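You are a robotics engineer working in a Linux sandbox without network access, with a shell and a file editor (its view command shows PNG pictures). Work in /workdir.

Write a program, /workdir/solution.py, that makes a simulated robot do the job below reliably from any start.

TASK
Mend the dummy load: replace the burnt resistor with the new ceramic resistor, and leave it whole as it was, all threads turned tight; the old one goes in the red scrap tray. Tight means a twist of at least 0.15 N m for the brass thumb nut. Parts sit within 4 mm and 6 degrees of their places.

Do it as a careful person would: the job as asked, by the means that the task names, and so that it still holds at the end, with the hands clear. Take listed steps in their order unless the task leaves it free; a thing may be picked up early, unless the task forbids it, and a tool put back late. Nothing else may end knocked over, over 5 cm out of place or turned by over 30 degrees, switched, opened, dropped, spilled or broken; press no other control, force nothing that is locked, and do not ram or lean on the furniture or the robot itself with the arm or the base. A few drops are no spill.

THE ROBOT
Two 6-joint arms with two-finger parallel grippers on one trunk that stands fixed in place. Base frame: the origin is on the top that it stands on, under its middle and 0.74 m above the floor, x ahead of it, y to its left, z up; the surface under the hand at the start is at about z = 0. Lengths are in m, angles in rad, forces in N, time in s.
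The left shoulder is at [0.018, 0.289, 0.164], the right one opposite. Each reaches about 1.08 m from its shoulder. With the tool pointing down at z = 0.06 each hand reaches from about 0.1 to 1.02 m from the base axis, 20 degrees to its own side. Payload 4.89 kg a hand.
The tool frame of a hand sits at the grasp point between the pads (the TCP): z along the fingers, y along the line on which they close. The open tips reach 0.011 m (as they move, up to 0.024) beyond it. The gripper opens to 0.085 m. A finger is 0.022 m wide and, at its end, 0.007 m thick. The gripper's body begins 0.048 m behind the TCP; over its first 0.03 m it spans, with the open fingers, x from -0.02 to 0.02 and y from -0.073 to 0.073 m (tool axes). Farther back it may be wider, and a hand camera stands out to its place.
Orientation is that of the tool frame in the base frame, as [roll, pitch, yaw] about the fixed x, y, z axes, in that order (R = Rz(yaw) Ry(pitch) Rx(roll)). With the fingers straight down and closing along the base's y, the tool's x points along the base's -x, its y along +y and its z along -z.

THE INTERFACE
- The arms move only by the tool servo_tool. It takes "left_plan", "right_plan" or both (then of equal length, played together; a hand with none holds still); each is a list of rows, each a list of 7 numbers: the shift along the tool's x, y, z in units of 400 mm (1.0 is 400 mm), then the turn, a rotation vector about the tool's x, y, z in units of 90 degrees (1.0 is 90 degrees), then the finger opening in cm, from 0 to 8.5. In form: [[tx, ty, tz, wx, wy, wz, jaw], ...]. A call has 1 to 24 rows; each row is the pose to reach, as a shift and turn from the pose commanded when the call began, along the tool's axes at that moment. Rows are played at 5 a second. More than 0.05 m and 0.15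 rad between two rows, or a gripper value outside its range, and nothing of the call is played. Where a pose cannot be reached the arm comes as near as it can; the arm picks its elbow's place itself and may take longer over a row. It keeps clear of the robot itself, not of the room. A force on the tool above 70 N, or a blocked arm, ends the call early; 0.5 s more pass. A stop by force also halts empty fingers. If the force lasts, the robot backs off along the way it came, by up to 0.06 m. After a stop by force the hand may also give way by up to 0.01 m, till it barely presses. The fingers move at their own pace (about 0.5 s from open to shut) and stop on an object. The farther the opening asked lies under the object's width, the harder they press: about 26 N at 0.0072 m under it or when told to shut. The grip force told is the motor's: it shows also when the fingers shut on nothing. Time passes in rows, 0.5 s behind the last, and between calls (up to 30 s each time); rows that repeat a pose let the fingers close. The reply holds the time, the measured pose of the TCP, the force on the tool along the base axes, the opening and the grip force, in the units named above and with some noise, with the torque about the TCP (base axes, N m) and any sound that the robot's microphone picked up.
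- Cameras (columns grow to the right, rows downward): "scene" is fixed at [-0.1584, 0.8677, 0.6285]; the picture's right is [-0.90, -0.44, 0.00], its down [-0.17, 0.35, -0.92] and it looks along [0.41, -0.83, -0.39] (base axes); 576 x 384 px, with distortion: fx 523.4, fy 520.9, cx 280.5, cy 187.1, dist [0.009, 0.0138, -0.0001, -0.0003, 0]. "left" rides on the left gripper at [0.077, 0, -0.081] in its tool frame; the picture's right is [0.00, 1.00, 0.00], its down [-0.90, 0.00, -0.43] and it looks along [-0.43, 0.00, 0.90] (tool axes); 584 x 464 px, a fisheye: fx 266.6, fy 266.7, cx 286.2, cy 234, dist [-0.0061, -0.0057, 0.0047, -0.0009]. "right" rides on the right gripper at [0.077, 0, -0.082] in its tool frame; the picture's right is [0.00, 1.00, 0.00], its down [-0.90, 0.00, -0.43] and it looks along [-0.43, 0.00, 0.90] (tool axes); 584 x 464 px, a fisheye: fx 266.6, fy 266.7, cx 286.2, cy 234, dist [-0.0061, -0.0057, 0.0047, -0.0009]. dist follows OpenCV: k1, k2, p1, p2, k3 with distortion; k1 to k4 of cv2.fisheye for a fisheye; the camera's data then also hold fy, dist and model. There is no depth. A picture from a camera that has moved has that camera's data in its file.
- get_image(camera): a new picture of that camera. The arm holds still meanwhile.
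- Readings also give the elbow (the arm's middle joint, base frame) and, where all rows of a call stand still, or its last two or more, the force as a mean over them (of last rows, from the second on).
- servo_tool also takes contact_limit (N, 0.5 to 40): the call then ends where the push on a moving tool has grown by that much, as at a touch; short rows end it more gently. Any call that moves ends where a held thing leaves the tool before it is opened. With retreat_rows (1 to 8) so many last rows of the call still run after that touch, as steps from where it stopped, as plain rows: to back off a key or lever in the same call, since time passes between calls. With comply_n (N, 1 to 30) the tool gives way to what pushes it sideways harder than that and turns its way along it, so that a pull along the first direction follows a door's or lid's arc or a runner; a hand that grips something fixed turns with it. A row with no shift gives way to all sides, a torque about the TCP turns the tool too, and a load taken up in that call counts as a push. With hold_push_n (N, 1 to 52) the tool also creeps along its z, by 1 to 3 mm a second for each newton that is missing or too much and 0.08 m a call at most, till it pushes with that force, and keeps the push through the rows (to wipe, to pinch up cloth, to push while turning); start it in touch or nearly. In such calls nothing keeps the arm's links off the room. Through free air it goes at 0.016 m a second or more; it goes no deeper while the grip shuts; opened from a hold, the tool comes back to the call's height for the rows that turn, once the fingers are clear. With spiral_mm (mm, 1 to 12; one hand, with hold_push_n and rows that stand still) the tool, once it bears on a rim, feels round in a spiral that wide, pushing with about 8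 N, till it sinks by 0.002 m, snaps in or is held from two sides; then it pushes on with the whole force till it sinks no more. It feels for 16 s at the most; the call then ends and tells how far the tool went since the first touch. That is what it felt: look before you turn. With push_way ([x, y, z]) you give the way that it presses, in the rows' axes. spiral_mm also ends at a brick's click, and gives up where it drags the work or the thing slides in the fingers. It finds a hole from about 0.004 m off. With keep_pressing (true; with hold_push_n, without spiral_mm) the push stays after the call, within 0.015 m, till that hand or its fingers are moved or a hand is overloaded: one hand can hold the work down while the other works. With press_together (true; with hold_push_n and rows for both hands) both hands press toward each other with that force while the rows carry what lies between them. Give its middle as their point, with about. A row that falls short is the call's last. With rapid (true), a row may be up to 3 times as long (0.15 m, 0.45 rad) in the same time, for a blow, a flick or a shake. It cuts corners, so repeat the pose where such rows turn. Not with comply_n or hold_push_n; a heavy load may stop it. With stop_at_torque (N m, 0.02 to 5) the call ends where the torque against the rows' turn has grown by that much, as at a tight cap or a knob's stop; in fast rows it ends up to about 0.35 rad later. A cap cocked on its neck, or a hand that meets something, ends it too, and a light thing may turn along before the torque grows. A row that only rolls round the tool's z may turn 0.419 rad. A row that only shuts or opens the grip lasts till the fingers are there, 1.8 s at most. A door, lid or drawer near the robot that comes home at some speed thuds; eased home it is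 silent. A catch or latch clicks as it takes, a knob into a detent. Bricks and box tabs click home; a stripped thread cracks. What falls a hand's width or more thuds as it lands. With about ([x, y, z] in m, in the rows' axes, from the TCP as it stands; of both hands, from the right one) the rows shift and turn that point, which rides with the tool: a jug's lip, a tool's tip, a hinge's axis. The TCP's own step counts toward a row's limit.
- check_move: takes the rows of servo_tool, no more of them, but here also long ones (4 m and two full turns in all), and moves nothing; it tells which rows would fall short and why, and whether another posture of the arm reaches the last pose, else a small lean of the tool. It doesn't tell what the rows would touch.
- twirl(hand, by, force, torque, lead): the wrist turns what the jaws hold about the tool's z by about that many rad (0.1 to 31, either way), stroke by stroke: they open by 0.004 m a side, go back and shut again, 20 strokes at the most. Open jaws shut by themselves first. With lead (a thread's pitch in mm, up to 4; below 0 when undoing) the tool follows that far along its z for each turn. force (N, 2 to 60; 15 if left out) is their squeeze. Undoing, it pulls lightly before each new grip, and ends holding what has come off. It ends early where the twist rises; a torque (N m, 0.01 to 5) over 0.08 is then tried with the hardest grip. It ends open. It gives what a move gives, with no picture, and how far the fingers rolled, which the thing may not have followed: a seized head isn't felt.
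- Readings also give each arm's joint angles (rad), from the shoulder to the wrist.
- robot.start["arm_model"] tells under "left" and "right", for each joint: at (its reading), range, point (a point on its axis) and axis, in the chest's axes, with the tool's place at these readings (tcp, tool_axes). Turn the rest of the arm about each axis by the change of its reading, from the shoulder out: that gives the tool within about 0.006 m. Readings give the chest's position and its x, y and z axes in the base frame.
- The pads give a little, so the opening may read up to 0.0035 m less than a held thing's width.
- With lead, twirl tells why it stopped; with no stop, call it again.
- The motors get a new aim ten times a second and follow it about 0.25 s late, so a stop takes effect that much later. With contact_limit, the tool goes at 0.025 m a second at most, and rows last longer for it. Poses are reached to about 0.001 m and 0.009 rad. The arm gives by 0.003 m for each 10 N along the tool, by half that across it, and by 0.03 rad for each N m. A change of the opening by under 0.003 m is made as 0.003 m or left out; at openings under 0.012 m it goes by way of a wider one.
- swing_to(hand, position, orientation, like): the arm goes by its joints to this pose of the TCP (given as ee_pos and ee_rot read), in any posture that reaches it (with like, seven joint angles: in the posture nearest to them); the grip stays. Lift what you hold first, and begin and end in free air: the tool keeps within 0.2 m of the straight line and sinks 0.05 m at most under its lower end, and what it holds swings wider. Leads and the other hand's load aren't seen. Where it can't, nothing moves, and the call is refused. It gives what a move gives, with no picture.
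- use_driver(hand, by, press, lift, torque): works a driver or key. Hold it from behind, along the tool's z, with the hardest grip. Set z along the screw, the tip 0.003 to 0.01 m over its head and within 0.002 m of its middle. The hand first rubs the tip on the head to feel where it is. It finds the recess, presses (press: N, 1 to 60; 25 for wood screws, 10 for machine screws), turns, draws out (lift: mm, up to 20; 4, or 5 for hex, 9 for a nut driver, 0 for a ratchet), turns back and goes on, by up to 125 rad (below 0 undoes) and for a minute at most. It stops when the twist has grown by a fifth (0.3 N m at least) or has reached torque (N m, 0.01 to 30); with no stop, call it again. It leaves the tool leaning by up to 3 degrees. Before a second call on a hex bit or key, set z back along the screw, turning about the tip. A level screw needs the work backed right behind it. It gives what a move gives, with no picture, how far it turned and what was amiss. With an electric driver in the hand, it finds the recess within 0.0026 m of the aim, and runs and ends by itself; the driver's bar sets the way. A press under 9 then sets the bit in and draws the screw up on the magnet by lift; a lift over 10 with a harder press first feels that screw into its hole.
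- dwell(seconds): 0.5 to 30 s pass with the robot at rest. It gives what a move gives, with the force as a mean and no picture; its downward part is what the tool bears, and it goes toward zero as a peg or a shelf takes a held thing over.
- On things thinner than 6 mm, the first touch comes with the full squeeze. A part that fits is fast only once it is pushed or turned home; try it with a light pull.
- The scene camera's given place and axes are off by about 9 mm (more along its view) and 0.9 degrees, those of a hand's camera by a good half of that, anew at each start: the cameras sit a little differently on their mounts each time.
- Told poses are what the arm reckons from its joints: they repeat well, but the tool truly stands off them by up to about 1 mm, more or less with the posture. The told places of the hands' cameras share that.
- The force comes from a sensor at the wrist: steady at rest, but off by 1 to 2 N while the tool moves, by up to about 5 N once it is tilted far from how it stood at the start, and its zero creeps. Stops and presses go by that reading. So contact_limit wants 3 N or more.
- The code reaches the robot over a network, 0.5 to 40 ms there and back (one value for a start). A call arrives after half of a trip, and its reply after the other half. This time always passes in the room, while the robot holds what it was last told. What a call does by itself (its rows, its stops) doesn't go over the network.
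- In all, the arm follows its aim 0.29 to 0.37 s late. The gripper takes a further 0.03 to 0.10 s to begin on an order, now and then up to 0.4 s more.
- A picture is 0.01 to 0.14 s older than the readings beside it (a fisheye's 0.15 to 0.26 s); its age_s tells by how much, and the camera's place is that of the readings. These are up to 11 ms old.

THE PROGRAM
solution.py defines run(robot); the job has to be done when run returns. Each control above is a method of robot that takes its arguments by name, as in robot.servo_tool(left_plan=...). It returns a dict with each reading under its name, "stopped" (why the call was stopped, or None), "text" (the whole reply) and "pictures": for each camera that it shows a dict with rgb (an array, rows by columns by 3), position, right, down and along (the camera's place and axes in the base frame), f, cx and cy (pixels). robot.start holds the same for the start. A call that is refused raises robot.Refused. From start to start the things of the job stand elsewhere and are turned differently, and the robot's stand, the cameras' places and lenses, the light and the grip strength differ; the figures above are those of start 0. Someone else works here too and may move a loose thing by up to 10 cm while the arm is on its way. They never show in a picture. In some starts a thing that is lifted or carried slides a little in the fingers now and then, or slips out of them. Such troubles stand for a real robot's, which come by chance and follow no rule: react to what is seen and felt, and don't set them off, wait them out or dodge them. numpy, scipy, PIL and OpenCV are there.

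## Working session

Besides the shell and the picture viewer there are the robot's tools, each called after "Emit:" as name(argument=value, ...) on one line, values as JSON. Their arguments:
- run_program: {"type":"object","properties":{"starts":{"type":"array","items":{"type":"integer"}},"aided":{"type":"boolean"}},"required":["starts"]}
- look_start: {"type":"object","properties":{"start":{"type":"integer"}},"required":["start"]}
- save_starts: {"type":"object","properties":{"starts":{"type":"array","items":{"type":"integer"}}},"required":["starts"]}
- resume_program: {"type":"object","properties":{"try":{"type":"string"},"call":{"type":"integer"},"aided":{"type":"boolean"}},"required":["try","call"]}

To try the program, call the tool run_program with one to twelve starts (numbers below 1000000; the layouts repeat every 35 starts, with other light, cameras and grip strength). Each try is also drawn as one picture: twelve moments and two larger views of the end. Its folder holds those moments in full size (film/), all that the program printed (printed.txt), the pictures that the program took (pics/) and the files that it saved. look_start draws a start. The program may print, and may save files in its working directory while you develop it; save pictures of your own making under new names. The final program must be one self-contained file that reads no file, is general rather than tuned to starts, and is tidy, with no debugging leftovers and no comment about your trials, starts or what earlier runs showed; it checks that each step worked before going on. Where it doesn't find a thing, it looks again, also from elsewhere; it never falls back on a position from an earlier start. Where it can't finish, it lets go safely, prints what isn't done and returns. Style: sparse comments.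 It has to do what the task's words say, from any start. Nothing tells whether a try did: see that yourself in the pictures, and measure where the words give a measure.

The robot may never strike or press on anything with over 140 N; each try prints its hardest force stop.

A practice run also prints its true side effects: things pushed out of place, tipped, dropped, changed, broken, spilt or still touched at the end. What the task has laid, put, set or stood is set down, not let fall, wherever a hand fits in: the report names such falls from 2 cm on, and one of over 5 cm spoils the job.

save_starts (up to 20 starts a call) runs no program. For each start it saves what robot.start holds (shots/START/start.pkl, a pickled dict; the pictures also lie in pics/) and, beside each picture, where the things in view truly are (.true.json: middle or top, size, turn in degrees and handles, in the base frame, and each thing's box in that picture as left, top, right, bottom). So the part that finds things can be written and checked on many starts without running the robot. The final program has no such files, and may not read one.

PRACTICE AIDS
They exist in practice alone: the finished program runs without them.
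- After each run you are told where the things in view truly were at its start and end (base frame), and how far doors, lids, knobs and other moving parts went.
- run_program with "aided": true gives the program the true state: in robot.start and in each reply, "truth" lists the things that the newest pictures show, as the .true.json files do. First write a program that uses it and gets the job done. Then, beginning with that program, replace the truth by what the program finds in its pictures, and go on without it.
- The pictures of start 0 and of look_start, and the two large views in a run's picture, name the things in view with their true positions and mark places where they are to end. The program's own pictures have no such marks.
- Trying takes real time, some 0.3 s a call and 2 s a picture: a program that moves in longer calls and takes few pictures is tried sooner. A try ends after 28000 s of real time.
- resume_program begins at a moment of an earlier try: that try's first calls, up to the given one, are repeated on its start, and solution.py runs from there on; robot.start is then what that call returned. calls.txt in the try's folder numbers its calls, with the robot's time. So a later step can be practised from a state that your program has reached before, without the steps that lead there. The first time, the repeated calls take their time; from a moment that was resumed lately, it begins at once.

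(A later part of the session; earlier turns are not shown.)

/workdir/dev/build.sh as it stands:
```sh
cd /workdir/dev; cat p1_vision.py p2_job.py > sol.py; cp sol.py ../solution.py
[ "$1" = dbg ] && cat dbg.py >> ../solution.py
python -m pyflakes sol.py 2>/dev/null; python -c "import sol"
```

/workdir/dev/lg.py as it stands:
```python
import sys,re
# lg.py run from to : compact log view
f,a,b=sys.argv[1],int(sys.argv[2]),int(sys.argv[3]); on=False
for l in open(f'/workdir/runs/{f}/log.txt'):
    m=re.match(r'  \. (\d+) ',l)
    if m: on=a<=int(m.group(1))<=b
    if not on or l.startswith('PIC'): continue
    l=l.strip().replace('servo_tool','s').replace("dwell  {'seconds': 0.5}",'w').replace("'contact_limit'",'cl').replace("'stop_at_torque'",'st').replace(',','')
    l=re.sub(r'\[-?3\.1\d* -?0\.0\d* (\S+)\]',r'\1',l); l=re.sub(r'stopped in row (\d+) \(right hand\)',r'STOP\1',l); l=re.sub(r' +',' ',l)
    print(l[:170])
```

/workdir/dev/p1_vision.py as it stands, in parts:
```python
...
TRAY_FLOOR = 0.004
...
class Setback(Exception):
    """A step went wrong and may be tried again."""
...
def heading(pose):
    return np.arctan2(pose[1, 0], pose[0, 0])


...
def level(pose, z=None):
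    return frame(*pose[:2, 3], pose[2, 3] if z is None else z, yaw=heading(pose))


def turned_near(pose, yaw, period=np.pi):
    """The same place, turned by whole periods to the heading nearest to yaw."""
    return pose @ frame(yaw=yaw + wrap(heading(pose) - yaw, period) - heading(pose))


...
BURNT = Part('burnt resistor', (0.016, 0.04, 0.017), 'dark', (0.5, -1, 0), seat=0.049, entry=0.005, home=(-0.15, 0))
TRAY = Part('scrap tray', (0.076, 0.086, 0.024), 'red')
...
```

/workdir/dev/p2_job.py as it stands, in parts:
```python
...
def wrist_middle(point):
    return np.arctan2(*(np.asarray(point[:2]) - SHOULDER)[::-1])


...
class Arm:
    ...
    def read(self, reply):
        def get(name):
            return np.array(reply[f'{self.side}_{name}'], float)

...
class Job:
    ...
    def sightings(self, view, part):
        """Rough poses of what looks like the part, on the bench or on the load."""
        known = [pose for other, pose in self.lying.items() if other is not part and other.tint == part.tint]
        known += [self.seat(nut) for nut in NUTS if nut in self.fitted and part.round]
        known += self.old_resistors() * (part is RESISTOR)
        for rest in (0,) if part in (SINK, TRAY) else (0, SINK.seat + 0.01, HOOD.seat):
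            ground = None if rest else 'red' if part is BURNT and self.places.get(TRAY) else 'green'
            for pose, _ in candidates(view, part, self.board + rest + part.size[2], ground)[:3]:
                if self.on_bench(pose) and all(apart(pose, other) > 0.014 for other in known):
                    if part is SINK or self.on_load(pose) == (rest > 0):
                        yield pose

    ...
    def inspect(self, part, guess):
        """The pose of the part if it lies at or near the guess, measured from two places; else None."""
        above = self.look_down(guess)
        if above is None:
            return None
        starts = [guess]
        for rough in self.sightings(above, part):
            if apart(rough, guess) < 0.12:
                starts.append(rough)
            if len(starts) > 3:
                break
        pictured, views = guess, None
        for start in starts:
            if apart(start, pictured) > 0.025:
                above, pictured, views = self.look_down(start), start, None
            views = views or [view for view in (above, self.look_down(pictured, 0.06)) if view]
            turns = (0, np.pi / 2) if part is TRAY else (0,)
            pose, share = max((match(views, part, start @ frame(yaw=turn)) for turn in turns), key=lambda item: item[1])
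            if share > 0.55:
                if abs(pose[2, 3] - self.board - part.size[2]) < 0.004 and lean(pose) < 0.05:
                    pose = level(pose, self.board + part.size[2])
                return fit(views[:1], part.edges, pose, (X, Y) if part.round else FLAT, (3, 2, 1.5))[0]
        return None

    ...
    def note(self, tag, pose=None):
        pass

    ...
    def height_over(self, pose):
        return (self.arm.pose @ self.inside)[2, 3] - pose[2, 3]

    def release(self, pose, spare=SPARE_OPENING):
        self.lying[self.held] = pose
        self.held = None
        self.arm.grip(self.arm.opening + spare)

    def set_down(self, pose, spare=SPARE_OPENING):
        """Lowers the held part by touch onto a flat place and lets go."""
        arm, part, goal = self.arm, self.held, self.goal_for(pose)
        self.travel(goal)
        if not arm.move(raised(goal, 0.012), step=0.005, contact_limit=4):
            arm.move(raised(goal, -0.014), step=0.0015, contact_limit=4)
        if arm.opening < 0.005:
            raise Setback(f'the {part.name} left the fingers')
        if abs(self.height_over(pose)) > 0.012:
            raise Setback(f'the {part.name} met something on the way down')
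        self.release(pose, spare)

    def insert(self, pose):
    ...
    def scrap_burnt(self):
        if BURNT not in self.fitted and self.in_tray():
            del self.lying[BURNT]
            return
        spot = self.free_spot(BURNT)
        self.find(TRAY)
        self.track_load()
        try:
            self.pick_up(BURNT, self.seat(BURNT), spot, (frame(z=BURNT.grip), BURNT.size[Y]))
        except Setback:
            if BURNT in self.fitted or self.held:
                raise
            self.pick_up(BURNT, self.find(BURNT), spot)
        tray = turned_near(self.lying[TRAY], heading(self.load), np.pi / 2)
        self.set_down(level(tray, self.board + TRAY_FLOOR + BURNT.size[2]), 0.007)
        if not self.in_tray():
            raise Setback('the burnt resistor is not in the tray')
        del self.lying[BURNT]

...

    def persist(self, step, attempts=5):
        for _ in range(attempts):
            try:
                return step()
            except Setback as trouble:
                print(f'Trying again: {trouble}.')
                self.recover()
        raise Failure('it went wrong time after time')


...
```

```bash
cd /workdir && ls runs | tr '\n' ' '; echo; grep -l "left the tool" runs/*/log.txt; python dev/lg.py 021_start14 72 80; cat dev/pk.py dev/vt.py
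```

```text
002_start1 004_start0 005_start0 006_start0 007_start0 008_start0 009_start0 009_start1 009_start21 009_start34 009_start4 009_start7 010_start0 011_start0 012_start0 013_start0 014_start0 014_start14 014_start21 015_start0 016_start0 017_start0 018_start21 019_start0 020_start0 020_start1 020_start14 020_start21 020_start30 020_start31 020_start33 020_start9 021_start0 021_start1 021_start14 021_start9 
runs/020_start30/log.txt
runs/020_start33/log.txt
runs/021_start14/log.txt
runs/021_start9/log.txt
. 72 t=120 w [329.4 15.5 104.4] 0.491 F [0.1 0.2 0.5] M [-0.04 0.01 0.0] op 0.0248 36.3 j7 -2.878
. 73 t=122 s 5 {cl: 5} [329.5 15.5 106.3] 0.491 F [0.6 -0.4 -0.2] M [0.05 0.1 -0.01] op 0.0248 37.0 j7 -2.878
. 74 t=124 s 6 {cl: 5} [329.4 15.3 118.2] 0.491 F [0.3 0.5 -0.6] M [-0.08 0.05 -0.01] op 0.0248 36.4 j7 -2.878
. 75 t=124 s 1 [330.1 15.5 135.1] 0.491 F [-0.2 -0.5 -0.3] M [0.06 -0.02 -0.01] op 0.0248 36.7 j7 -2.88
. 76 t=127 s 15 [248.5 -31.8 135. ] -1.114 F [0.6 -0.1 0.4] M [0.02 0.09 0.01] op 0.0 30.0 j7 -1.227 heard: thud|STOP12: the held thing left the tool; the commanded pose 
EXC Setback STOP12: the held thing left the tool; the commanded pose is now the measured one
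. 77 t=128 w [248.5 -31.7 134.9] -1.11 F [1.0 0.1 0.5] M [-0.01 0.15 0.0] op 0.0 28.9 j7 -1.229
. 78 t=129 s 2 [248.5 -31.7 134.9] -1.11 F [1.0 0.3 0.4] M [-0.03 0.15 -0.01] op 0.0119 0.1 j7 -1.229
. 79 t=130 s 1 [248.6 -32. 135.8] -1.11 F [0.3 0.1 0.3] M [-0.01 0.06 0.0] op 0.0119 0.1 j7 -1.229
import sys,pickle
from PIL import Image, ImageDraw
out,cols,scale=sys.argv[1],int(sys.argv[2]),float(sys.argv[3]); fs=sys.argv[4:]
w,h=int(584*scale),int(464*scale)
W=Image.new('RGB',(w*cols,h*((len(fs)+cols-1)//cols)))
for k,f in enumerate(fs):
    j=Image.fromarray(pickle.load(open(f+'.pkl','rb'))['pic']['rgb']).resize((w,h),Image.LANCZOS); ImageDraw.Draw(j).text((2,2),f[-28:],fill=(255,255,0))
    W.paste(j,((k%cols)*w,(k//cols)*h))
W.save(out)
from p1_vision import *
import pickle,time
from PIL import Image
np.set_printoptions(linewidth=200,suppress=True,precision=2)
def V(path,cam,opening=0.085):
    d=pickle.load(open('/workdir/runs/'+path+'.pkl','rb'))
    H=np.eye(4); H[:3,:3]=d['R']*FLIP; H[:3,3]=d['p']
    v=View(d['pic'],cam,H,d.get('opening',opening)); v.truth=d['truth']; return v
def CAM(st):
    c=Camera()
    for i in range(2): c.balance(V(f'009_start{st}/v00',c))
    return c
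def draw(v,edges,pose,reach=1.5,blinds=(),zoom=3,size=600):
    P,px,n,s=v.find_edges(edges,pose,reach,blinds); uv=v.project(carry(pose,P))
    c=(uv.max(0)+uv.min(0))/2; z=min(8,size/((uv.max(0)-uv.min(0)).max()+30))
    M=np.array([[z,0,size/2-z*c[0]],[0,z,size/2-z*c[1]]]); im=cv2.warpAffine(np.clip(v.rgb*1.3,0,255).astype(np.uint8),M,(size,size),flags=cv2.INTER_CUBIC)
    for a,b,k,m in zip(uv,px,s,n):
        ok=k and abs((a-b)@m)<0.9
        cv2.circle(im,tuple(np.round((M@np.r_[a,1])*16).astype(int)),20,(0,255,255) if ok else (255,0,255),-1,cv2.LINE_AA,4)
    return im
def sheet(ims,cols,f='/tmp/a.png'):
    while len(ims)%cols: ims.append(ims[0]*0)
    Image.fromarray(np.vstack([np.hstack(ims[i:i+cols]) for i in range(0,len(ims),cols)])).save(f)
def mm(p): n=numbers(p); return np.r_[n[:3]*1000,np.degrees(n[3:])]
def P(path):
    d=pickle.load(open('/workdir/runs/'+path+'.pkl','rb')); cam=Camera(); cam.offset=d['offset']; cam.gain=d['gain']
    H=np.eye(4); H[:3,:3]=d['R']*FLIP; H[:3,3]=d['p']
    v=View(d['pic'],cam,H,d['opening']); v.truth=d['truth']; v.d=d; return v
PARTS={p.name:p for p in (*NUTS,HOOD,BAR,RESISTOR,BURNT,TRAY)}
```

```bash
cd /workdir && for s in 30 33; do grep -B4 -A3 "left the tool" runs/020_start$s/log.txt | cut -c1-220; grep "NOTE STEP\|^STEP" runs/020_start$s/log.txt | tail -2; done; grep -n "^PIC" runs/021_start14/log.txt | sed -n 10,12p | cut -c1-400; cd runs; python ../dev/pk.py /tmp/a.png 2 1.0 021_start14/p010 021_start14/p011 021_start9/p010 021_start9/p011
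```

```text
NOTE twist 6.55 -0.050 -0.040 t=852 call=641 
  . 642 t=853 servo_tool 1 {'stop_at_torque': 0.06} [370.2 -95.2  95.9] [-3.142, -0.007, 1.11] F [1.0, 5.9, 0.9] M [0.18, -0.15, -0.22] op 0.0232 31.5 j7 2.534 stopped in row 1 (right hand): the torque grew by the amount
  . 643 t=854 dwell  {'seconds': 0.5} [370.  -94.9  96.4] [-3.14, -0.009, 1.12] F [0.7, 5.0, 1.9] M [0.29, -0.04, -0.03] op 0.0 21.9 j7 2.524 
NOTE twist 6.55 0.010 -0.040 t=854 call=643 
  . 644 t=855 servo_tool 1 {'stop_at_torque': 0.06} [372.3 -96.1  96.6] [3.138, -0.007, 0.768] F [0.0, 0.7, 0.4] M [0.04, -0.06, -0.03] op 0.0 22.6 j7 2.875 stopped in row 1 (right hand): the held thing left the tool; th
  . 645 t=856 dwell  {'seconds': 0.5} [372.3 -96.1  96.6] [3.14, -0.005, 0.768] F [0.1, -0.1, 0.4] M [0.06, -0.05, -0.02] op 0.0 22.8 j7 2.875 
NOTE twist 6.61 0.020 -0.040 t=856 call=645 
  . 646 t=858 servo_tool 2  [372.3 -96.1  96.5] [3.14, -0.005, 0.768] F [-0.2, -0.9, -0.2] M [0.13, -0.01, -0.02] op 0.034 0.2 j7 2.875 
NOTE STEP putting the hood on t=445 call=275 
NOTE STEP fitting the first nut t=477 call=298 
  . 155 t=267 servo_tool 2  [279.5  77.9  73.6] [-3.14, -0.003, -1.576] F [0.0, 0.1, -0.4] M [0.09, -0.03, -0.02] op 0.056 35.2 j7 -0.658 
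  . 156 t=268 dwell  {'seconds': 0.5} [279.6  77.9  73.6] [-3.14, -0.002, -1.576] F [0.0, -1.0, 3.4] M [-0.23, 0.05, 0.01] op 0.056 34.5 j7 -0.658 
PIC 18 [('ceramic r', [0.365, 0.152, 0.019], 41.0, 0), ('orange cl', [0.28, 0.079, 0.064], -90.0, 0), ('grey vent', [0.28, 0.079, 0.057], -90.0, 0), ('brass thu', [0.179, 0.018, 0.017], -126.0, 0), ('brass thu', [0.18, 0
NOTE grasp t=268 call=157 [ 0.3  0.  -0.3  0.  -0.2  0. ]
  . 158 t=270 servo_tool 6 {'contact_limit': 5} [279.4  77.6 102. ] [-3.14, -0.003, -1.576] F [-0.3, -0.2, -0.6] M [0.03, -0.06, 0.0] op 0.0092 3.9 j7 -0.658 stopped in row 6 (right hand): the held thing left the tool; t
EXC Setback stopped in row 6 (right hand): the held thing left the tool; the commanded pose is now the measured one
Traceback (most recent call last):
  File "solution.py", line 901, in run
    try: _run(spy)
--
    self.judge(stop)
    ~~~~~~~~~~^^^^^^
  File "solution.py", line 403, in judge
    raise Setback(stop)
<run_path>.Setback: stopped in row 6 (right hand): the held thing left the tool; the commanded pose is now the measured one

END 269.9 158 cpu 8.508933685
NOTE STEP undoing the second nut t=140 call=84 
NOTE STEP taking the hood off t=250 call=143 
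84:PIC 10 [('ceramic r', [0.414, 0.134, 0.019], 68.0, 0), ('grey vent', [0.33, 0.08, 0.057], -90.0, 0), ('brass thu', [0.33, 0.144, 0.079], -90.0, 0), ('brass thu', [0.275, -0.012, 0.022], -48.0, 90), ('finned he', [0.329, 0.071, 0.049], -90.0, 0), ('red scrap', [0.255, -0.135, 0.022], -90.0, 0)]
87:PIC 11 [('ceramic r', [0.414, 0.134, 0.019], 68.0, 0), ('grey vent', [0.33, 0.08, 0.057], -90.0, 0), ('brass thu', [0.33, 0.144, 0.079], -90.0, 0), ('brass thu', [0.275, -0.012, 0.022], -48.0, 90), ('finned he', [0.329, 0.071, 0.049], -90.0, 0), ('red scrap', [0.255, -0.135, 0.022], -90.0, 0)]
95:PIC 12 [('ceramic r', [0.414, 0.134, 0.019], 68.0, 0), ('grey vent', [0.33, 0.08, 0.057], -90.0, 0), ('brass thu', [0.33, 0.144, 0.079], -90.0, 0), ('brass thu', [0.275, -0.012, 0.022], -48.0, 90), ('finned he', [0.329, 0.071, 0.049], -90.0, 0), ('red scrap', [0.255, -0.135, 0.022], -90.0, 0)]
```

View /tmp/a.png

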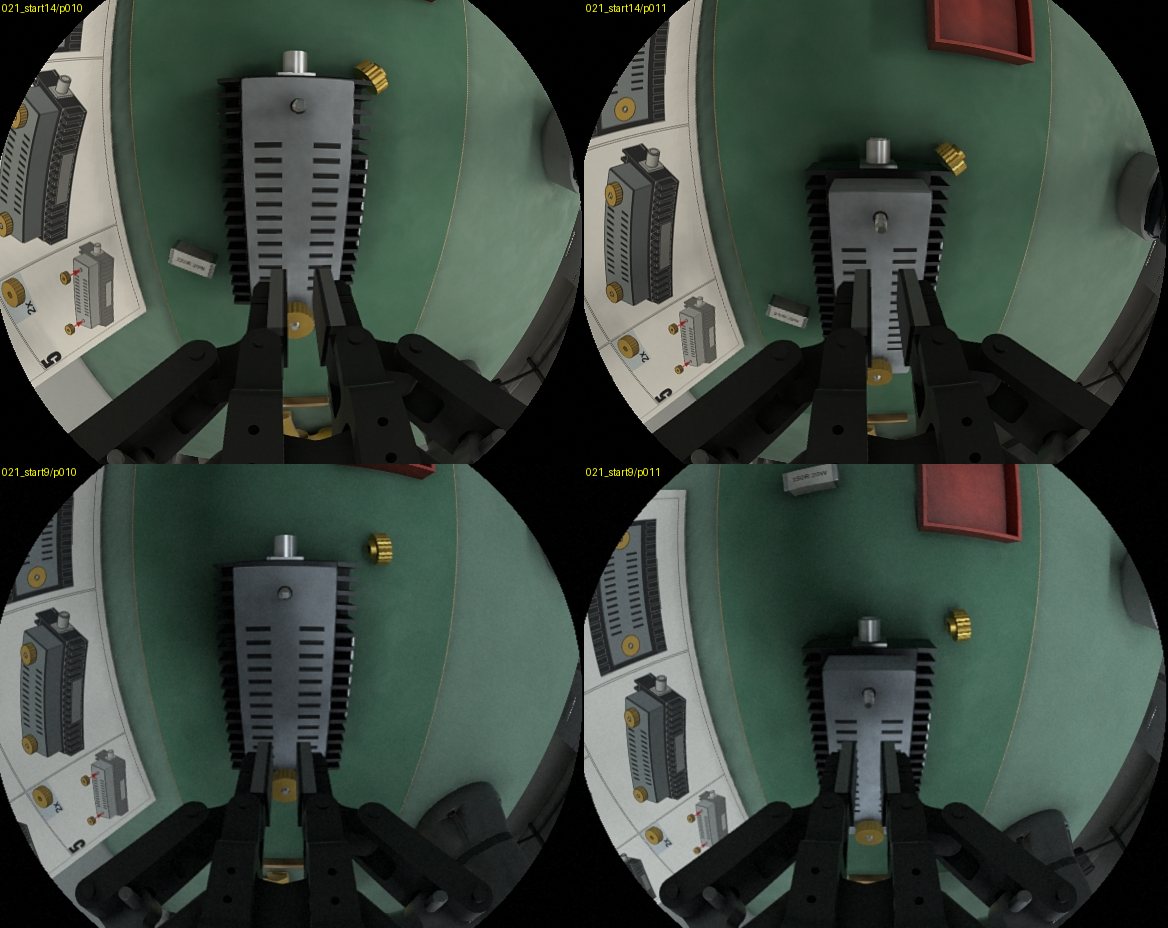

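```bash
cd /workdir && for s in 9 14; do n=$(grep "STEP undoing the second" runs/020_start$s/log.txt | sed 's/.*call=\([0-9]*\).*/\1/'); python dev/lg.py 020_start$s $((n-10)) $n; echo; done; python dev/lg.py 021_start0 74 80;  python dev/lg.py 021_start1 74 80; cat dev/ih.py; cd dev; python ih.py 020_start9 020_start14 | cut -c1-150 | head -50
```

```text
. 72 t=124 s 5 {cl: 5} [330.2 114.8 106.5] 0.609 F [0.2 0.5 -0.4] M [-0.09 0.04 0.01] op 0.024 35.1 j7 -2.873
. 73 t=126 s 9 {cl: 5} [330. 115. 118.9] 0.609 F [-0.1 0.5 -0.1] M [-0.06 0.0 0.01] op 0.024 35.1 j7 -2.873
. 74 t=128 w [330. 115. 118.9] 0.609 F [0.0 0.4 0.2] M [-0.06 0.01 0.03] op 0.024 34.9 j7 -2.873
NOTE grasp t=128 call=75 [ 0. 0. -12. 0. 0. 0.]
. 76 t=128 s 1 [330.3 115.2 135.5] 0.609 F [0.5 0.4 -0.4] M [-0.06 0.08 0.01] op 0.024 34.8 j7 -2.873
. 77 t=132 s 16 [230.5 170.4 136.1] -1.567 F [0.6 0.1 -0.3] M [-0.01 0.09 0.01] op 0.024 35.3 j7 -0.503
. 78 t=133 w [230.6 170.4 136.2] -1.567 F [0.6 0.3 -0.4] M [-0.03 0.08 0.0] op 0.024 34.8 j7 -0.504
NOTE over t=133 call=79 [ 0. 0. -12. 0. 0. 0.]
. 80 t=138 s 19 {cl: 4} [230.5 170.6 41. ] -1.567 F [-0.1 0.4 0.7] M [-0.05 -0.01 0.01] op 0.024 34.7 j7 -0.504
. 81 t=140 s 8 {cl: 4} [230.3 170.6 36.3] -1.567 F [0.1 -0.1 2.3] M [-0.01 0.03 0.02] op 0.024 34.7 j7 -0.504 STOP8: the force on the tool ~'s line as far along as the to
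NOTE down [-0.5 -0.41 -0.38 -1.59 0. 4.86] F [ 0.1 -0.1 2.3] t=140 call=81 [ 0. 0. -12. 0. 0. 0.]
. 82 t=141 s 2 [230.3 170.6 36.3] -1.567 F [0.0 0.4 0.4] M [-0.06 0.0 0.02] op 0.034 0.1 j7 -0.504
NOTE STEP undoing the second nut t=141 call=82

. 74 t=123 s 5 {cl: 5} [329.4 15.1 106.3] 0.485 F [0.3 0.3 -0.6] M [-0.05 0.04 0.0] op 0.0248 36.9 j7 -2.875
. 75 t=126 s 9 {cl: 5} [329.5 15. 118. ] 0.485 F [0.5 0.0 -0.1] M [0.0 0.06 0.0] op 0.0248 36.8 j7 -2.875
. 76 t=126 w [329.5 15. 118. ] 0.485 F [0.6 0.4 -0.4] M [-0.06 0.09 0.0] op 0.0248 37.1 j7 -2.875
NOTE grasp t=126 call=77 [ 0. 0. -12. 0. 0. 0.]
. 78 t=127 s 1 [329.8 15.1 135.1] 0.485 F [0.3 0.0 -0.3] M [0.0 0.03 -0.01] op 0.0248 37.2 j7 -2.875
. 79 t=131 s 15 [229.2 79.1 135.3] -1.569 F [0.4 -0.1 0.0] M [0.02 0.05 0.0] op 0.0248 36.8 j7 -0.586
. 80 t=132 w [229.4 79.1 135.4] -1.567 F [0.8 -0.3 0.4] M [0.04 0.11 0.01] op 0.0248 36.4 j7 -0.59
NOTE over t=132 call=81 [ 0. 0. -12. 0. 0. 0.]
. 82 t=136 s 19 {cl: 4} [229.7 79.1 40.2] -1.567 F [0.1 0.2 0.4] M [-0.03 0.01 0.01] op 0.0248 36.7 j7 -0.59
. 83 t=138 s 8 {cl: 4} [229.7 78.9 35.8] -1.567 F [0.1 -0.3 1.8] M [-0.02 0.06 0.01] op 0.0248 36.8 j7 -0.59 STOP8: the force on the tool ~'s line as far along as the too
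NOTE down [ 0.15 0.01 -0.47 1.59 1. 2.42] F [ 0.1 -0.3 1.8] t=138 call=83 [ 0. 0. -12. 0. 0. 0.]
. 84 t=140 s 2 [229.7 78.9 35.8] -1.567 F [0.1 -0.3 0.2] M [0.02 0.01 0.01] op 0.0347 0.0 j7 -0.588
NOTE STEP undoing the second nut t=140 call=84

. 74 t=128 s 5 {cl: 5} [329.1 -35.2 106.3] 0.403 F [-0.1 -0.2 -1.1] M [0.03 0.0 -0.02] op 0.0248 26.1 j7 -2.871
. 75 t=129 s 6 {cl: 5} [329.3 -35.3 118.8] 0.403 F [-0.2 0.0 -1.2] M [-0.01 -0.02 -0.02] op 0.0248 25.7 j7 -2.871
. 76 t=130 s 1 [329.1 -35.3 135.4] 0.403 F [0.4 -0.2 -1.6] M [0.03 0.07 -0.03] op 0.0248 25.1 j7 -2.871
. 77 t=134 s 15 [225.9 -95.5 135.4] -1.569 F [-0.1 -0.1 -0.3] M [0.05 0.01 -0.02] op 0.0248 26.2 j7 -0.848
. 78 t=138 s 18 {cl: 4} [225.6 -95.6 48.5] -1.567 F [-0.2 -0.7 0.0] M [0.09 -0.02 0.02] op 0.0248 25.6 j7 -0.848
. 79 t=141 s 18 {cl: 4} [225.3 -95.5 35.6] -1.567 F [-0.4 -0.3 2.6] M [-0.03 0.04 -0.01] op 0.0248 25.8 j7 -0.848 STOP13: the force on the tool ~'s line as far along as t
. 80 t=143 s 2 [225.3 -95.5 35.7] -1.567 F [-0.3 -0.4 0.3] M [0.05 -0.02 -0.01] op 0.0367 0.1 j7 -0.848
NOTE STEP taking the left thumb nut off t=143 call=80 pic=9
. 74 t=123 s 5 {cl: 5} [279.3 15.7 106.1] 0.565 F [0.2 0.1 -0.9] M [-0.02 0.04 0.0] op 0.0248 38.2 j7 -2.88
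. 75 t=125 s 6 {cl: 5} [279.3 15.6 118. ] 0.565 F [0.0 0.4 -0.8] M [-0.06 0.01 -0.01] op 0.0248 38.4 j7 -2.88
. 76 t=126 s 1 [279. 15.4 134.9] 0.565 F [0.5 0.4 -0.4] M [-0.06 0.07 -0.01] op 0.0248 38.8 j7 -2.88
. 77 t=130 s 16 [175.8 -45. 135. ] -1.566 F [0.6 0.8 -1.3] M [-0.12 0.09 0.0] op 0.0248 38.7 j7 -0.651
. 78 t=134 s 18 {cl: 4} [175.8 -44.1 48.3] -1.564 F [-0.3 0.5 -0.6] M [-0.09 -0.04 0.02] op 0.0248 39.0 j7 -0.651
. 79 t=137 s 18 {cl: 4} [175.7 -44.7 36.3] -1.564 F [-0.4 -0.2 1.3] M [-0.01 0.0 0.01] op 0.0248 39.1 j7 -0.651 STOP10: the force on the tool ~'s line as far along as the
. 80 t=138 s 2 [175.7 -44.7 36.2] -1.572 F [-0.3 0.1 0.3] M [-0.01 -0.04 0.01] op 0.0369 0.0 j7 -0.642
NOTE STEP taking the left thumb nut off t=138 call=80 pic=9
import sys,glob
from vt import *
NAMES={'left thumb nut':('brass thumb nut',.007),'right thumb nut':('brass thumb nut',.007),'hood':('grey vented hood',.015),'clamp bar':('orange clamp bar',.0045),'new resistor':('ceramic resistor',.0085),'burnt resistor':('burnt resistor',.0085)}
def inhand(d):
    name,h=NAMES[d['held'][0]]; H=np.eye(4); H[:3,:3]=d['R']*FLIP; H[:3,3]=d['p']
    c=[o for o in d['truth'] or [] if o['name']==name and 'centre' in o]
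    if not c: return None
    o=min(c,key=lambda o:np.linalg.norm(np.array(o['centre'])-d['p']))
    return carry(np.linalg.inv(H),np.array(o['centre'])+[0,0,h])*1000, o['tilt'], np.degrees(wrap(np.radians(o['yaw'])-heading(H),np.pi/2))
if __name__=='__main__':
  for r in sys.argv[1:]:
    print('==',r); last=None
    for f in sorted(glob.glob(f'/workdir/runs/{r}/p*.pkl')):
        d=pickle.load(open(f,'rb'))
        if not d['held']: last=None; continue
        t=inhand(d); key=d['held'][0]
        if t is None: print(f[-7:-4],key,'unseen',end='; '); continue
        if last!=key: print(); print(key[:8],end=': '); t0=t[0]
        last=key
        print(f[-7:-4],(t[0]-t0).round(0) if t[0] is not t0 else t0.round(1),'%.0f'%t[1],end='; ')
    print()
== 020_start9Traceback (most recent call last):
  File "/workdir/dev/ih.py", line 16, in <module>
    t=inhand(d); key=d['held'][0]
  File "/workdir/dev/ih.py", line 5, in inhand
    name,h=NAMES[d['held'][0]]; H=np.eye(4); H[:3,:3]=d['R']*FLIP; H[:3,3]=d['p']
           ~~~~~^^^^^^^^^^^^^^
KeyError: 'thumb nut'
```

```bash
cd /workdir && python - <<'E'
import re
p='dev/p2_job.py'; s=open(p).read()
s=s.replace("""        tray = turned_near(self.lying[TRAY], heading(self.load), np.pi / 2)
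        self.set_down(level(tray, self.board + TRAY_FLOOR + BURNT.size[2]), 0.007)""","""        tray = turned_near(self.lying[TRAY], wrist_middle(self.lying[TRAY][:2, 3]) + heading(self.inside))
        self.set_down(level(tray, self.board + TRAY_FLOOR + BURNT.size[2]), 0.005)""")
s=s.replace("""            turns = (0, np.pi / 2) if part is TRAY else (0,)
""","""            if not views:
                continue
            turns = (0, np.pi / 2) if part is TRAY else (0,)
""")
s=s.replace("""            ground = None if rest else 'red' if part is BURNT and self.places.get(TRAY) else 'green'
""","""            ground = None if rest else 'green'
""")
s=s.replace("""            raise Setback(f'the {part.name} met something on the way down')
        self.release(pose, spare)""","""            raise Setback(f'the {part.name} met something on the way down')
        self.note(f'set {self.height_over(pose) * 1000:.1f}')
        self.release(pose, spare)""")
s=s.replace("def persist(self, step, attempts=5)","def persist(self, step, attempts=2)")
open(p,'w').write(s)
E
sh dev/build.sh dbg
```

```text
(no output)
```

Emit:
run_program(starts=[0,1,9,14,21,31,33,34], aided=true)

```text
start 0: the program ran to its end; ended at 1083 s after 834 calls; force stops 0; side effects: none; picture: runs/022_start0/film.png
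truly, at the start (base frame, m): ceramic resistor middle [0.438, -0.095, 0.019], turned 76.0 degrees; grey vented hood middle [0.33, 0.03, 0.057], turned -90.0 degrees; brass thumb nut middle [0.33, 0.094, 0.079], turned -90.0 degrees; brass thumb nut middle [0.33, -0.034, 0.079], turned -90.0 degrees; red scrap tray top [0.255, -0.185, 0.014], turned -90.0 degrees; dummy load leaflet middle [0.583, -0.036, 0.133], turned -92.0 degrees; finned heat sink middle [0.329, 0.021, 0.049], turned -90.0 degrees; green job board middle [0.32, 0.03, 0.012], turned -90.0 degrees; red scrap tray middle [0.255, -0.185, 0.022], turned -90.0 degrees
truly, at the end (base frame, m): ceramic resistor middle [0.322, -0.01, 0.051], turned -95.0 degrees; grey vented hood middle [0.326, 0.027, 0.057], turned -95.0 degrees; brass thumb nut middle [0.225, 0.102, 0.017], turned 107.0 degrees; brass thumb nut middle [0.321, -0.037, 0.079], turned -117.0 degrees; burnt resistor middle [0.256, -0.185, 0.023], turned 180.0 degrees; red scrap tray top [0.255, -0.184, 0.014], turned -90.0 degrees; finned heat sink middle [0.325, 0.018, 0.049], turned -95.0 degrees; green job board middle [0.32, 0.031, 0.012], turned -90.0 degrees; red scrap tray middle [0.255, -0.184, 0.022], turned -90.0 degrees; dummy load leaflet middle [0.583, -0.036, 0.133], turned -92.0 degrees; duster middle [0.302, 0.501, 0.018], its own corners [[0.232, 0.476, 0.001], [0.18, 0.528, 0.007], [0.45, 0.507, 0.001], [0.328, 0.386, 0.001]], 28% lying open
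Trying again: stopped in row 16 (right hand): the held thing left the tool; the commanded pose is now the measured one.
Trying again: the new resistor does not go into its place.
Trying again: the right thumb nut was not between the fingers.
Trying again: the left thumb nut does not go into its place.
Trying again: the left thumb nut does not go into its place.
CRASH e 1081, in persist
    raise Failure('it went wrong time after time')
<run_path>.Failure: it went wrong time after time

start 1: the program ran to its end; ended at 957 s after 680 calls; force stops 0; side effects: none; picture: runs/022_start1/film.png
truly, at the start (base frame, m): ceramic resistor middle [0.388, 0.033, 0.019], turned 64.0 degrees; grey vented hood middle [0.28, 0.08, 0.057], turned -90.0 degrees; brass thumb nut middle [0.28, 0.144, 0.079], turned -90.0 degrees; brass thumb nut middle [0.28, 0.016, 0.079], turned -90.0 degrees; red scrap tray top [0.205, -0.135, 0.014], turned -90.0 degrees; dummy load leaflet middle [0.54, 0.057, 0.133], turned -89.0 degrees
truly, at the end (base frame, m): ceramic resistor middle [0.276, 0.04, 0.051], turned -95.0 degrees; grey vented hood middle [0.279, 0.078, 0.057], turned -95.0 degrees; brass thumb nut middle [0.285, 0.142, 0.079], turned -165.0 degrees; brass thumb nut middle [0.274, 0.015, 0.079], turned -112.0 degrees; burnt resistor middle [0.204, -0.136, 0.023], turned 180.0 degrees; red scrap tray top [0.204, -0.136, 0.014], turned -90.0 degrees; finned heat sink middle [0.278, 0.069, 0.049], turned -95.0 degrees; green job board middle [0.269, 0.079, 0.012], turned -90.0 degrees; dummy load leaflet middle [0.54, 0.057, 0.133], turned -89.0 degrees; red scrap tray middle [0.204, -0.136, 0.022], turned -90.0 degrees

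start 9: the program ran to its end; ended at 1042 s after 778 calls; force stops 0; side effects: none; picture: runs/022_start9/film.png
truly, at the start (base frame, m): ceramic resistor middle [0.372, -0.035, 0.019], turned 97.0 degrees; grey vented hood middle [0.33, 0.18, 0.057], turned -90.0 degrees; brass thumb nut middle [0.33, 0.244, 0.079], turned -90.0 degrees; brass thumb nut middle [0.33, 0.116, 0.079], turned -90.0 degrees; red scrap tray top [0.255, -0.035, 0.014], turned -90.0 degrees; dummy load leaflet middle [0.596, 0.147, 0.133], turned -90.0 degrees; finned heat sink middle [0.33, 0.171, 0.049], turned -90.0 degrees; green job board middle [0.32, 0.18, 0.012], turned -90.0 degrees; red scrap tray middle [0.255, -0.035, 0.022], turned -90.0 degrees
truly, at the end (base frame, m): ceramic resistor middle [0.324, 0.14, 0.051], turned -94.0 degrees; grey vented hood middle [0.327, 0.177, 0.057], turned -93.0 degrees; brass thumb nut middle [0.216, 0.265, 0.017], turned -126.0 degrees; brass thumb nut middle [0.323, 0.114, 0.079], turned -125.0 degrees; burnt resistor middle [0.256, -0.036, 0.023], turned 180.0 degrees; red scrap tray top [0.255, -0.035, 0.014], turned -90.0 degrees; finned heat sink middle [0.326, 0.169, 0.049], turned -94.0 degrees; green job board middle [0.32, 0.181, 0.012], turned -90.0 degrees; red scrap tray middle [0.255, -0.035, 0.022], turned -90.0 degrees; dummy load leaflet middle [0.596, 0.147, 0.133], turned -90.0 degrees; duster middle [0.302, 0.651, 0.018], its own corners [[0.232, 0.626, 0.001], [0.18, 0.678, 0.007], [0.45, 0.656, 0.001], [0.328, 0.536, 0.001]], 28% lying open
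Trying again: the new resistor does not go into its place.
Trying again: the left thumb nut does not go into its place.
Trying again: the left thumb nut does not go into its place.
CRASH e 1081, in persist
    raise Failure('it went wrong time after time')
<run_path>.Failure: it went wrong time after time

start 14: the program ran to its end; ended at 1043 s after 761 calls; force stops 0; side effects: none; picture: runs/022_start14/film.png
truly, at the start (base frame, m): ceramic resistor middle [0.414, 0.134, 0.019], turned 68.0 degrees; grey vented hood middle [0.33, 0.08, 0.057], turned -90.0 degrees; brass thumb nut middle [0.33, 0.144, 0.079], turned -90.0 degrees; brass thumb nut middle [0.33, 0.016, 0.079], turned -90.0 degrees; red scrap tray top [0.255, -0.135, 0.014], turned -90.0 degrees; dummy load leaflet middle [0.581, -0.001, 0.133], turned -92.0 degrees; red scrap tray middle [0.255, -0.135, 0.022], turned -90.0 degrees
truly, at the end (base frame, m): ceramic resistor middle [0.328, 0.04, 0.051], turned -94.0 degrees; grey vented hood middle [0.331, 0.077, 0.057], turned -93.0 degrees; brass thumb nut middle [0.334, 0.141, 0.079], turned -120.0 degrees; brass thumb nut middle [0.327, 0.014, 0.079], turned -97.0 degrees; burnt resistor middle [0.256, -0.137, 0.023], turned -180.0 degrees; red scrap tray top [0.255, -0.137, 0.014], turned -90.0 degrees; finned heat sink middle [0.33, 0.069, 0.049], turned -93.0 degrees; green job board middle [0.32, 0.078, 0.012], turned -90.0 degrees; dummy load leaflet middle [0.581, -0.001, 0.133], turned -92.0 degrees; red scrap tray middle [0.255, -0.137, 0.022], turned -90.0 degrees
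Trying again: the new resistor does not go into its place.
Trying again: stopped in row 4 (right hand): the held thing left the tool; the commanded pose is now the measured one.

start 21: the program ran to its end; ended at 920 s after 693 calls; force stops 0; side effects: none; picture: runs/022_start21/film.png
truly, at the start (base frame, m): ceramic resistor middle [0.409, -0.02, 0.019], turned -161.0 degrees; grey vented hood middle [0.33, -0.02, 0.057], turned -90.0 degrees; brass thumb nut middle [0.33, 0.044, 0.079], turned -90.0 degrees; brass thumb nut middle [0.33, -0.084, 0.079], turned -90.0 degrees; red scrap tray top [0.255, -0.235, 0.014], turned -90.0 degrees; dummy load leaflet middle [0.593, -0.021, 0.133], turned -89.0 degrees; finned heat sink middle [0.33, -0.029, 0.049], turned -90.0 degrees; green job board middle [0.32, -0.02, 0.012], turned -90.0 degrees; red scrap tray middle [0.255, -0.235, 0.022], turned -90.0 degrees
truly, at the end (base frame, m): ceramic resistor middle [0.328, -0.061, 0.051], turned -93.0 degrees; grey vented hood middle [0.33, -0.023, 0.057], turned -93.0 degrees; brass thumb nut middle [0.227, 0.116, 0.017], turned -81.0 degrees; brass thumb nut middle [0.326, -0.087, 0.079], turned -102.0 degrees; burnt resistor middle [0.259, -0.236, 0.023], turned -180.0 degrees; red scrap tray top [0.256, -0.234, 0.014], turned -90.0 degrees; finned heat sink middle [0.328, -0.032, 0.049], turned -93.0 degrees; green job board middle [0.321, -0.019, 0.012], turned -90.0 degrees; duster middle [0.302, 0.451, 0.018], its own corners [[0.232, 0.426, 0.001], [0.18, 0.478, 0.007], [0.45, 0.456, 0.001], [0.328, 0.336, 0.001]], 28% lying open; red scrap tray middle [0.256, -0.234, 0.022], turned -90.0 degrees; dummy load leaflet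 middle [0.593, -0.021, 0.133], turned -89.0 degrees
Trying again: the clamp bar was not between the fingers.
Trying again: the left thumb nut does not go into its place.
Trying again: the left thumb nut does not go into its place.
CRASH e 1081, in persist
    raise Failure('it went wrong time after time')
<run_path>.Failure: it went wrong time after time

start 31: the program ran to its end; ended at 917 s after 631 calls; force stops 0; side effects: none; picture: runs/022_start31/film.png
truly, at the start (base frame, m): ceramic resistor middle [0.408, 0.256, 0.019], turned 151.0 degrees; grey vented hood middle [0.33, 0.18, 0.057], turned -90.0 degrees; brass thumb nut middle [0.33, 0.244, 0.079], turned -90.0 degrees; brass thumb nut middle [0.33, 0.116, 0.079], turned -90.0 degrees; red scrap tray top [0.255, -0.035, 0.014], turned -90.0 degrees; dummy load leaflet middle [0.598, 0.103, 0.133], turned -91.0 degrees; finned heat sink middle [0.33, 0.171, 0.049], turned -90.0 degrees; duster middle [0.302, 0.651, 0.018], its own corners [[0.232, 0.626, 0.001], [0.18, 0.678, 0.007], [0.45, 0.656, 0.001], [0.328, 0.536, 0.001]], 28% lying open; red scrap tray middle [0.255, -0.035, 0.022], turned -90.0 degrees
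truly, at the end (base frame, m): ceramic resistor middle [0.327, 0.14, 0.051], turned -92.0 degrees; grey vented hood middle [0.328, 0.179, 0.057], turned -92.0 degrees; brass thumb nut middle [0.331, 0.242, 0.079], turned -121.0 degrees; brass thumb nut middle [0.327, 0.114, 0.079], turned -115.0 degrees; burnt resistor middle [0.255, -0.037, 0.023], turned 180.0 degrees; red scrap tray top [0.255, -0.036, 0.014], turned -90.0 degrees; finned heat sink middle [0.328, 0.169, 0.049], turned -92.0 degrees; green job board middle [0.32, 0.179, 0.012], turned -90.0 degrees; dummy load leaflet middle [0.598, 0.103, 0.133], turned -91.0 degrees; red scrap tray middle [0.255, -0.036, 0.022], turned -90.0 degrees
Trying again: the hood does not come free.

start 33: the program ran to its end; ended at 985 s after 751 calls; force stops 0; side effects: none; picture: runs/022_start33/film.png
truly, at the start (base frame, m): ceramic resistor middle [0.365, 0.152, 0.019], turned 41.0 degrees; grey vented hood middle [0.28, 0.08, 0.057], turned -90.0 degrees; brass thumb nut middle [0.28, 0.144, 0.079], turned -90.0 degrees; brass thumb nut middle [0.28, 0.016, 0.079], turned -90.0 degrees; red scrap tray top [0.205, -0.135, 0.014], turned -90.0 degrees; dummy load leaflet middle [0.541, 0.036, 0.133], turned -88.0 degrees; duster middle [0.252, 0.551, 0.018], its own corners [[0.182, 0.526, 0.001], [0.13, 0.578, 0.007], [0.4, 0.556, 0.001], [0.278, 0.436, 0.001]], 28% lying open
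truly, at the end (base frame, m): ceramic resistor middle [0.277, 0.039, 0.051], turned -92.0 degrees; grey vented hood middle [0.279, 0.077, 0.057], turned -92.0 degrees; brass thumb nut middle [0.177, 0.217, 0.017], turned -126.0 degrees; brass thumb nut middle [0.276, 0.013, 0.079], turned -84.0 degrees; burnt resistor middle [0.206, -0.136, 0.023], turned -180.0 degrees; red scrap tray top [0.205, -0.135, 0.014], turned -90.0 degrees; finned heat sink middle [0.277, 0.068, 0.049], turned -92.0 degrees; green job board middle [0.27, 0.08, 0.012], turned -90.0 degrees; duster middle [0.252, 0.551, 0.018], its own corners [[0.182, 0.526, 0.001], [0.13, 0.578, 0.007], [0.4, 0.556, 0.001], [0.278, 0.436, 0.001]], 28% lying open; red scrap tray middle [0.205, -0.135, 0.022], turned -90.0 degrees; dummy load leaflet middle [0.541, 0.036, 0.133], turned -88.0 degrees
Trying again: stopped in row 1 (right hand): the held thing left the tool; the commanded pose is now the measured one.
Trying again: stopped in row 4 (right hand): the held thing left the tool; the commanded pose is now the measured one.
Trying again: the left thumb nut does not go into its place.
Trying again: the left thumb nut does not go into its place.
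CRASH e 1081, in persist
    raise Failure('it went wrong time after time')
<run_path>.Failure: it went wrong time after time

start 34: the program ran to its end; ended at 1120 s after 840 calls; force stops 0; side effects: none; picture: runs/022_start34/film.png
truly, at the start (base frame, m): ceramic resistor middle [0.465, 0.238, 0.019], turned 178.0 degrees; grey vented hood middle [0.38, 0.18, 0.057], turned -90.0 degrees; brass thumb nut middle [0.38, 0.244, 0.079], turned -90.0 degrees; brass thumb nut middle [0.38, 0.116, 0.079], turned -90.0 degrees; red scrap tray top [0.305, -0.035, 0.014], turned -90.0 degrees; dummy load leaflet middle [0.633, 0.214, 0.133], turned -92.0 degrees; red scrap tray middle [0.305, -0.035, 0.022], turned -90.0 degrees; duster middle [0.352, 0.651, 0.018], its own corners [[0.282, 0.626, 0.001], [0.23, 0.678, 0.007], [0.5, 0.656, 0.001], [0.378, 0.536, 0.001]], 28% lying open; finned heat sink middle [0.38, 0.171, 0.049], turned -90.0 degrees; green job board middle [0.37, 0.18, 0.012], turned -90.0 degrees
truly, at the end (base frame, m): ceramic resistor middle [0.372, 0.142, 0.051], turned -97.0 degrees; grey vented hood middle [0.377, 0.179, 0.057], turned -97.0 degrees; brass thumb nut middle [0.384, 0.243, 0.079], turned -115.0 degrees; brass thumb nut middle [0.369, 0.116, 0.079], turned -111.0 degrees; burnt resistor middle [0.305, -0.034, 0.023], turned -180.0 degrees; red scrap tray top [0.305, -0.034, 0.014], turned -90.0 degrees; finned heat sink middle [0.375, 0.171, 0.049], turned -97.0 degrees; green job board middle [0.37, 0.181, 0.012], turned -90.0 degrees; dummy load leaflet middle [0.633, 0.214, 0.133], turned -92.0 degrees; red scrap tray middle [0.305, -0.034, 0.022], turned -90.0 degrees
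Trying again: the new resistor does not sit in its place.
```

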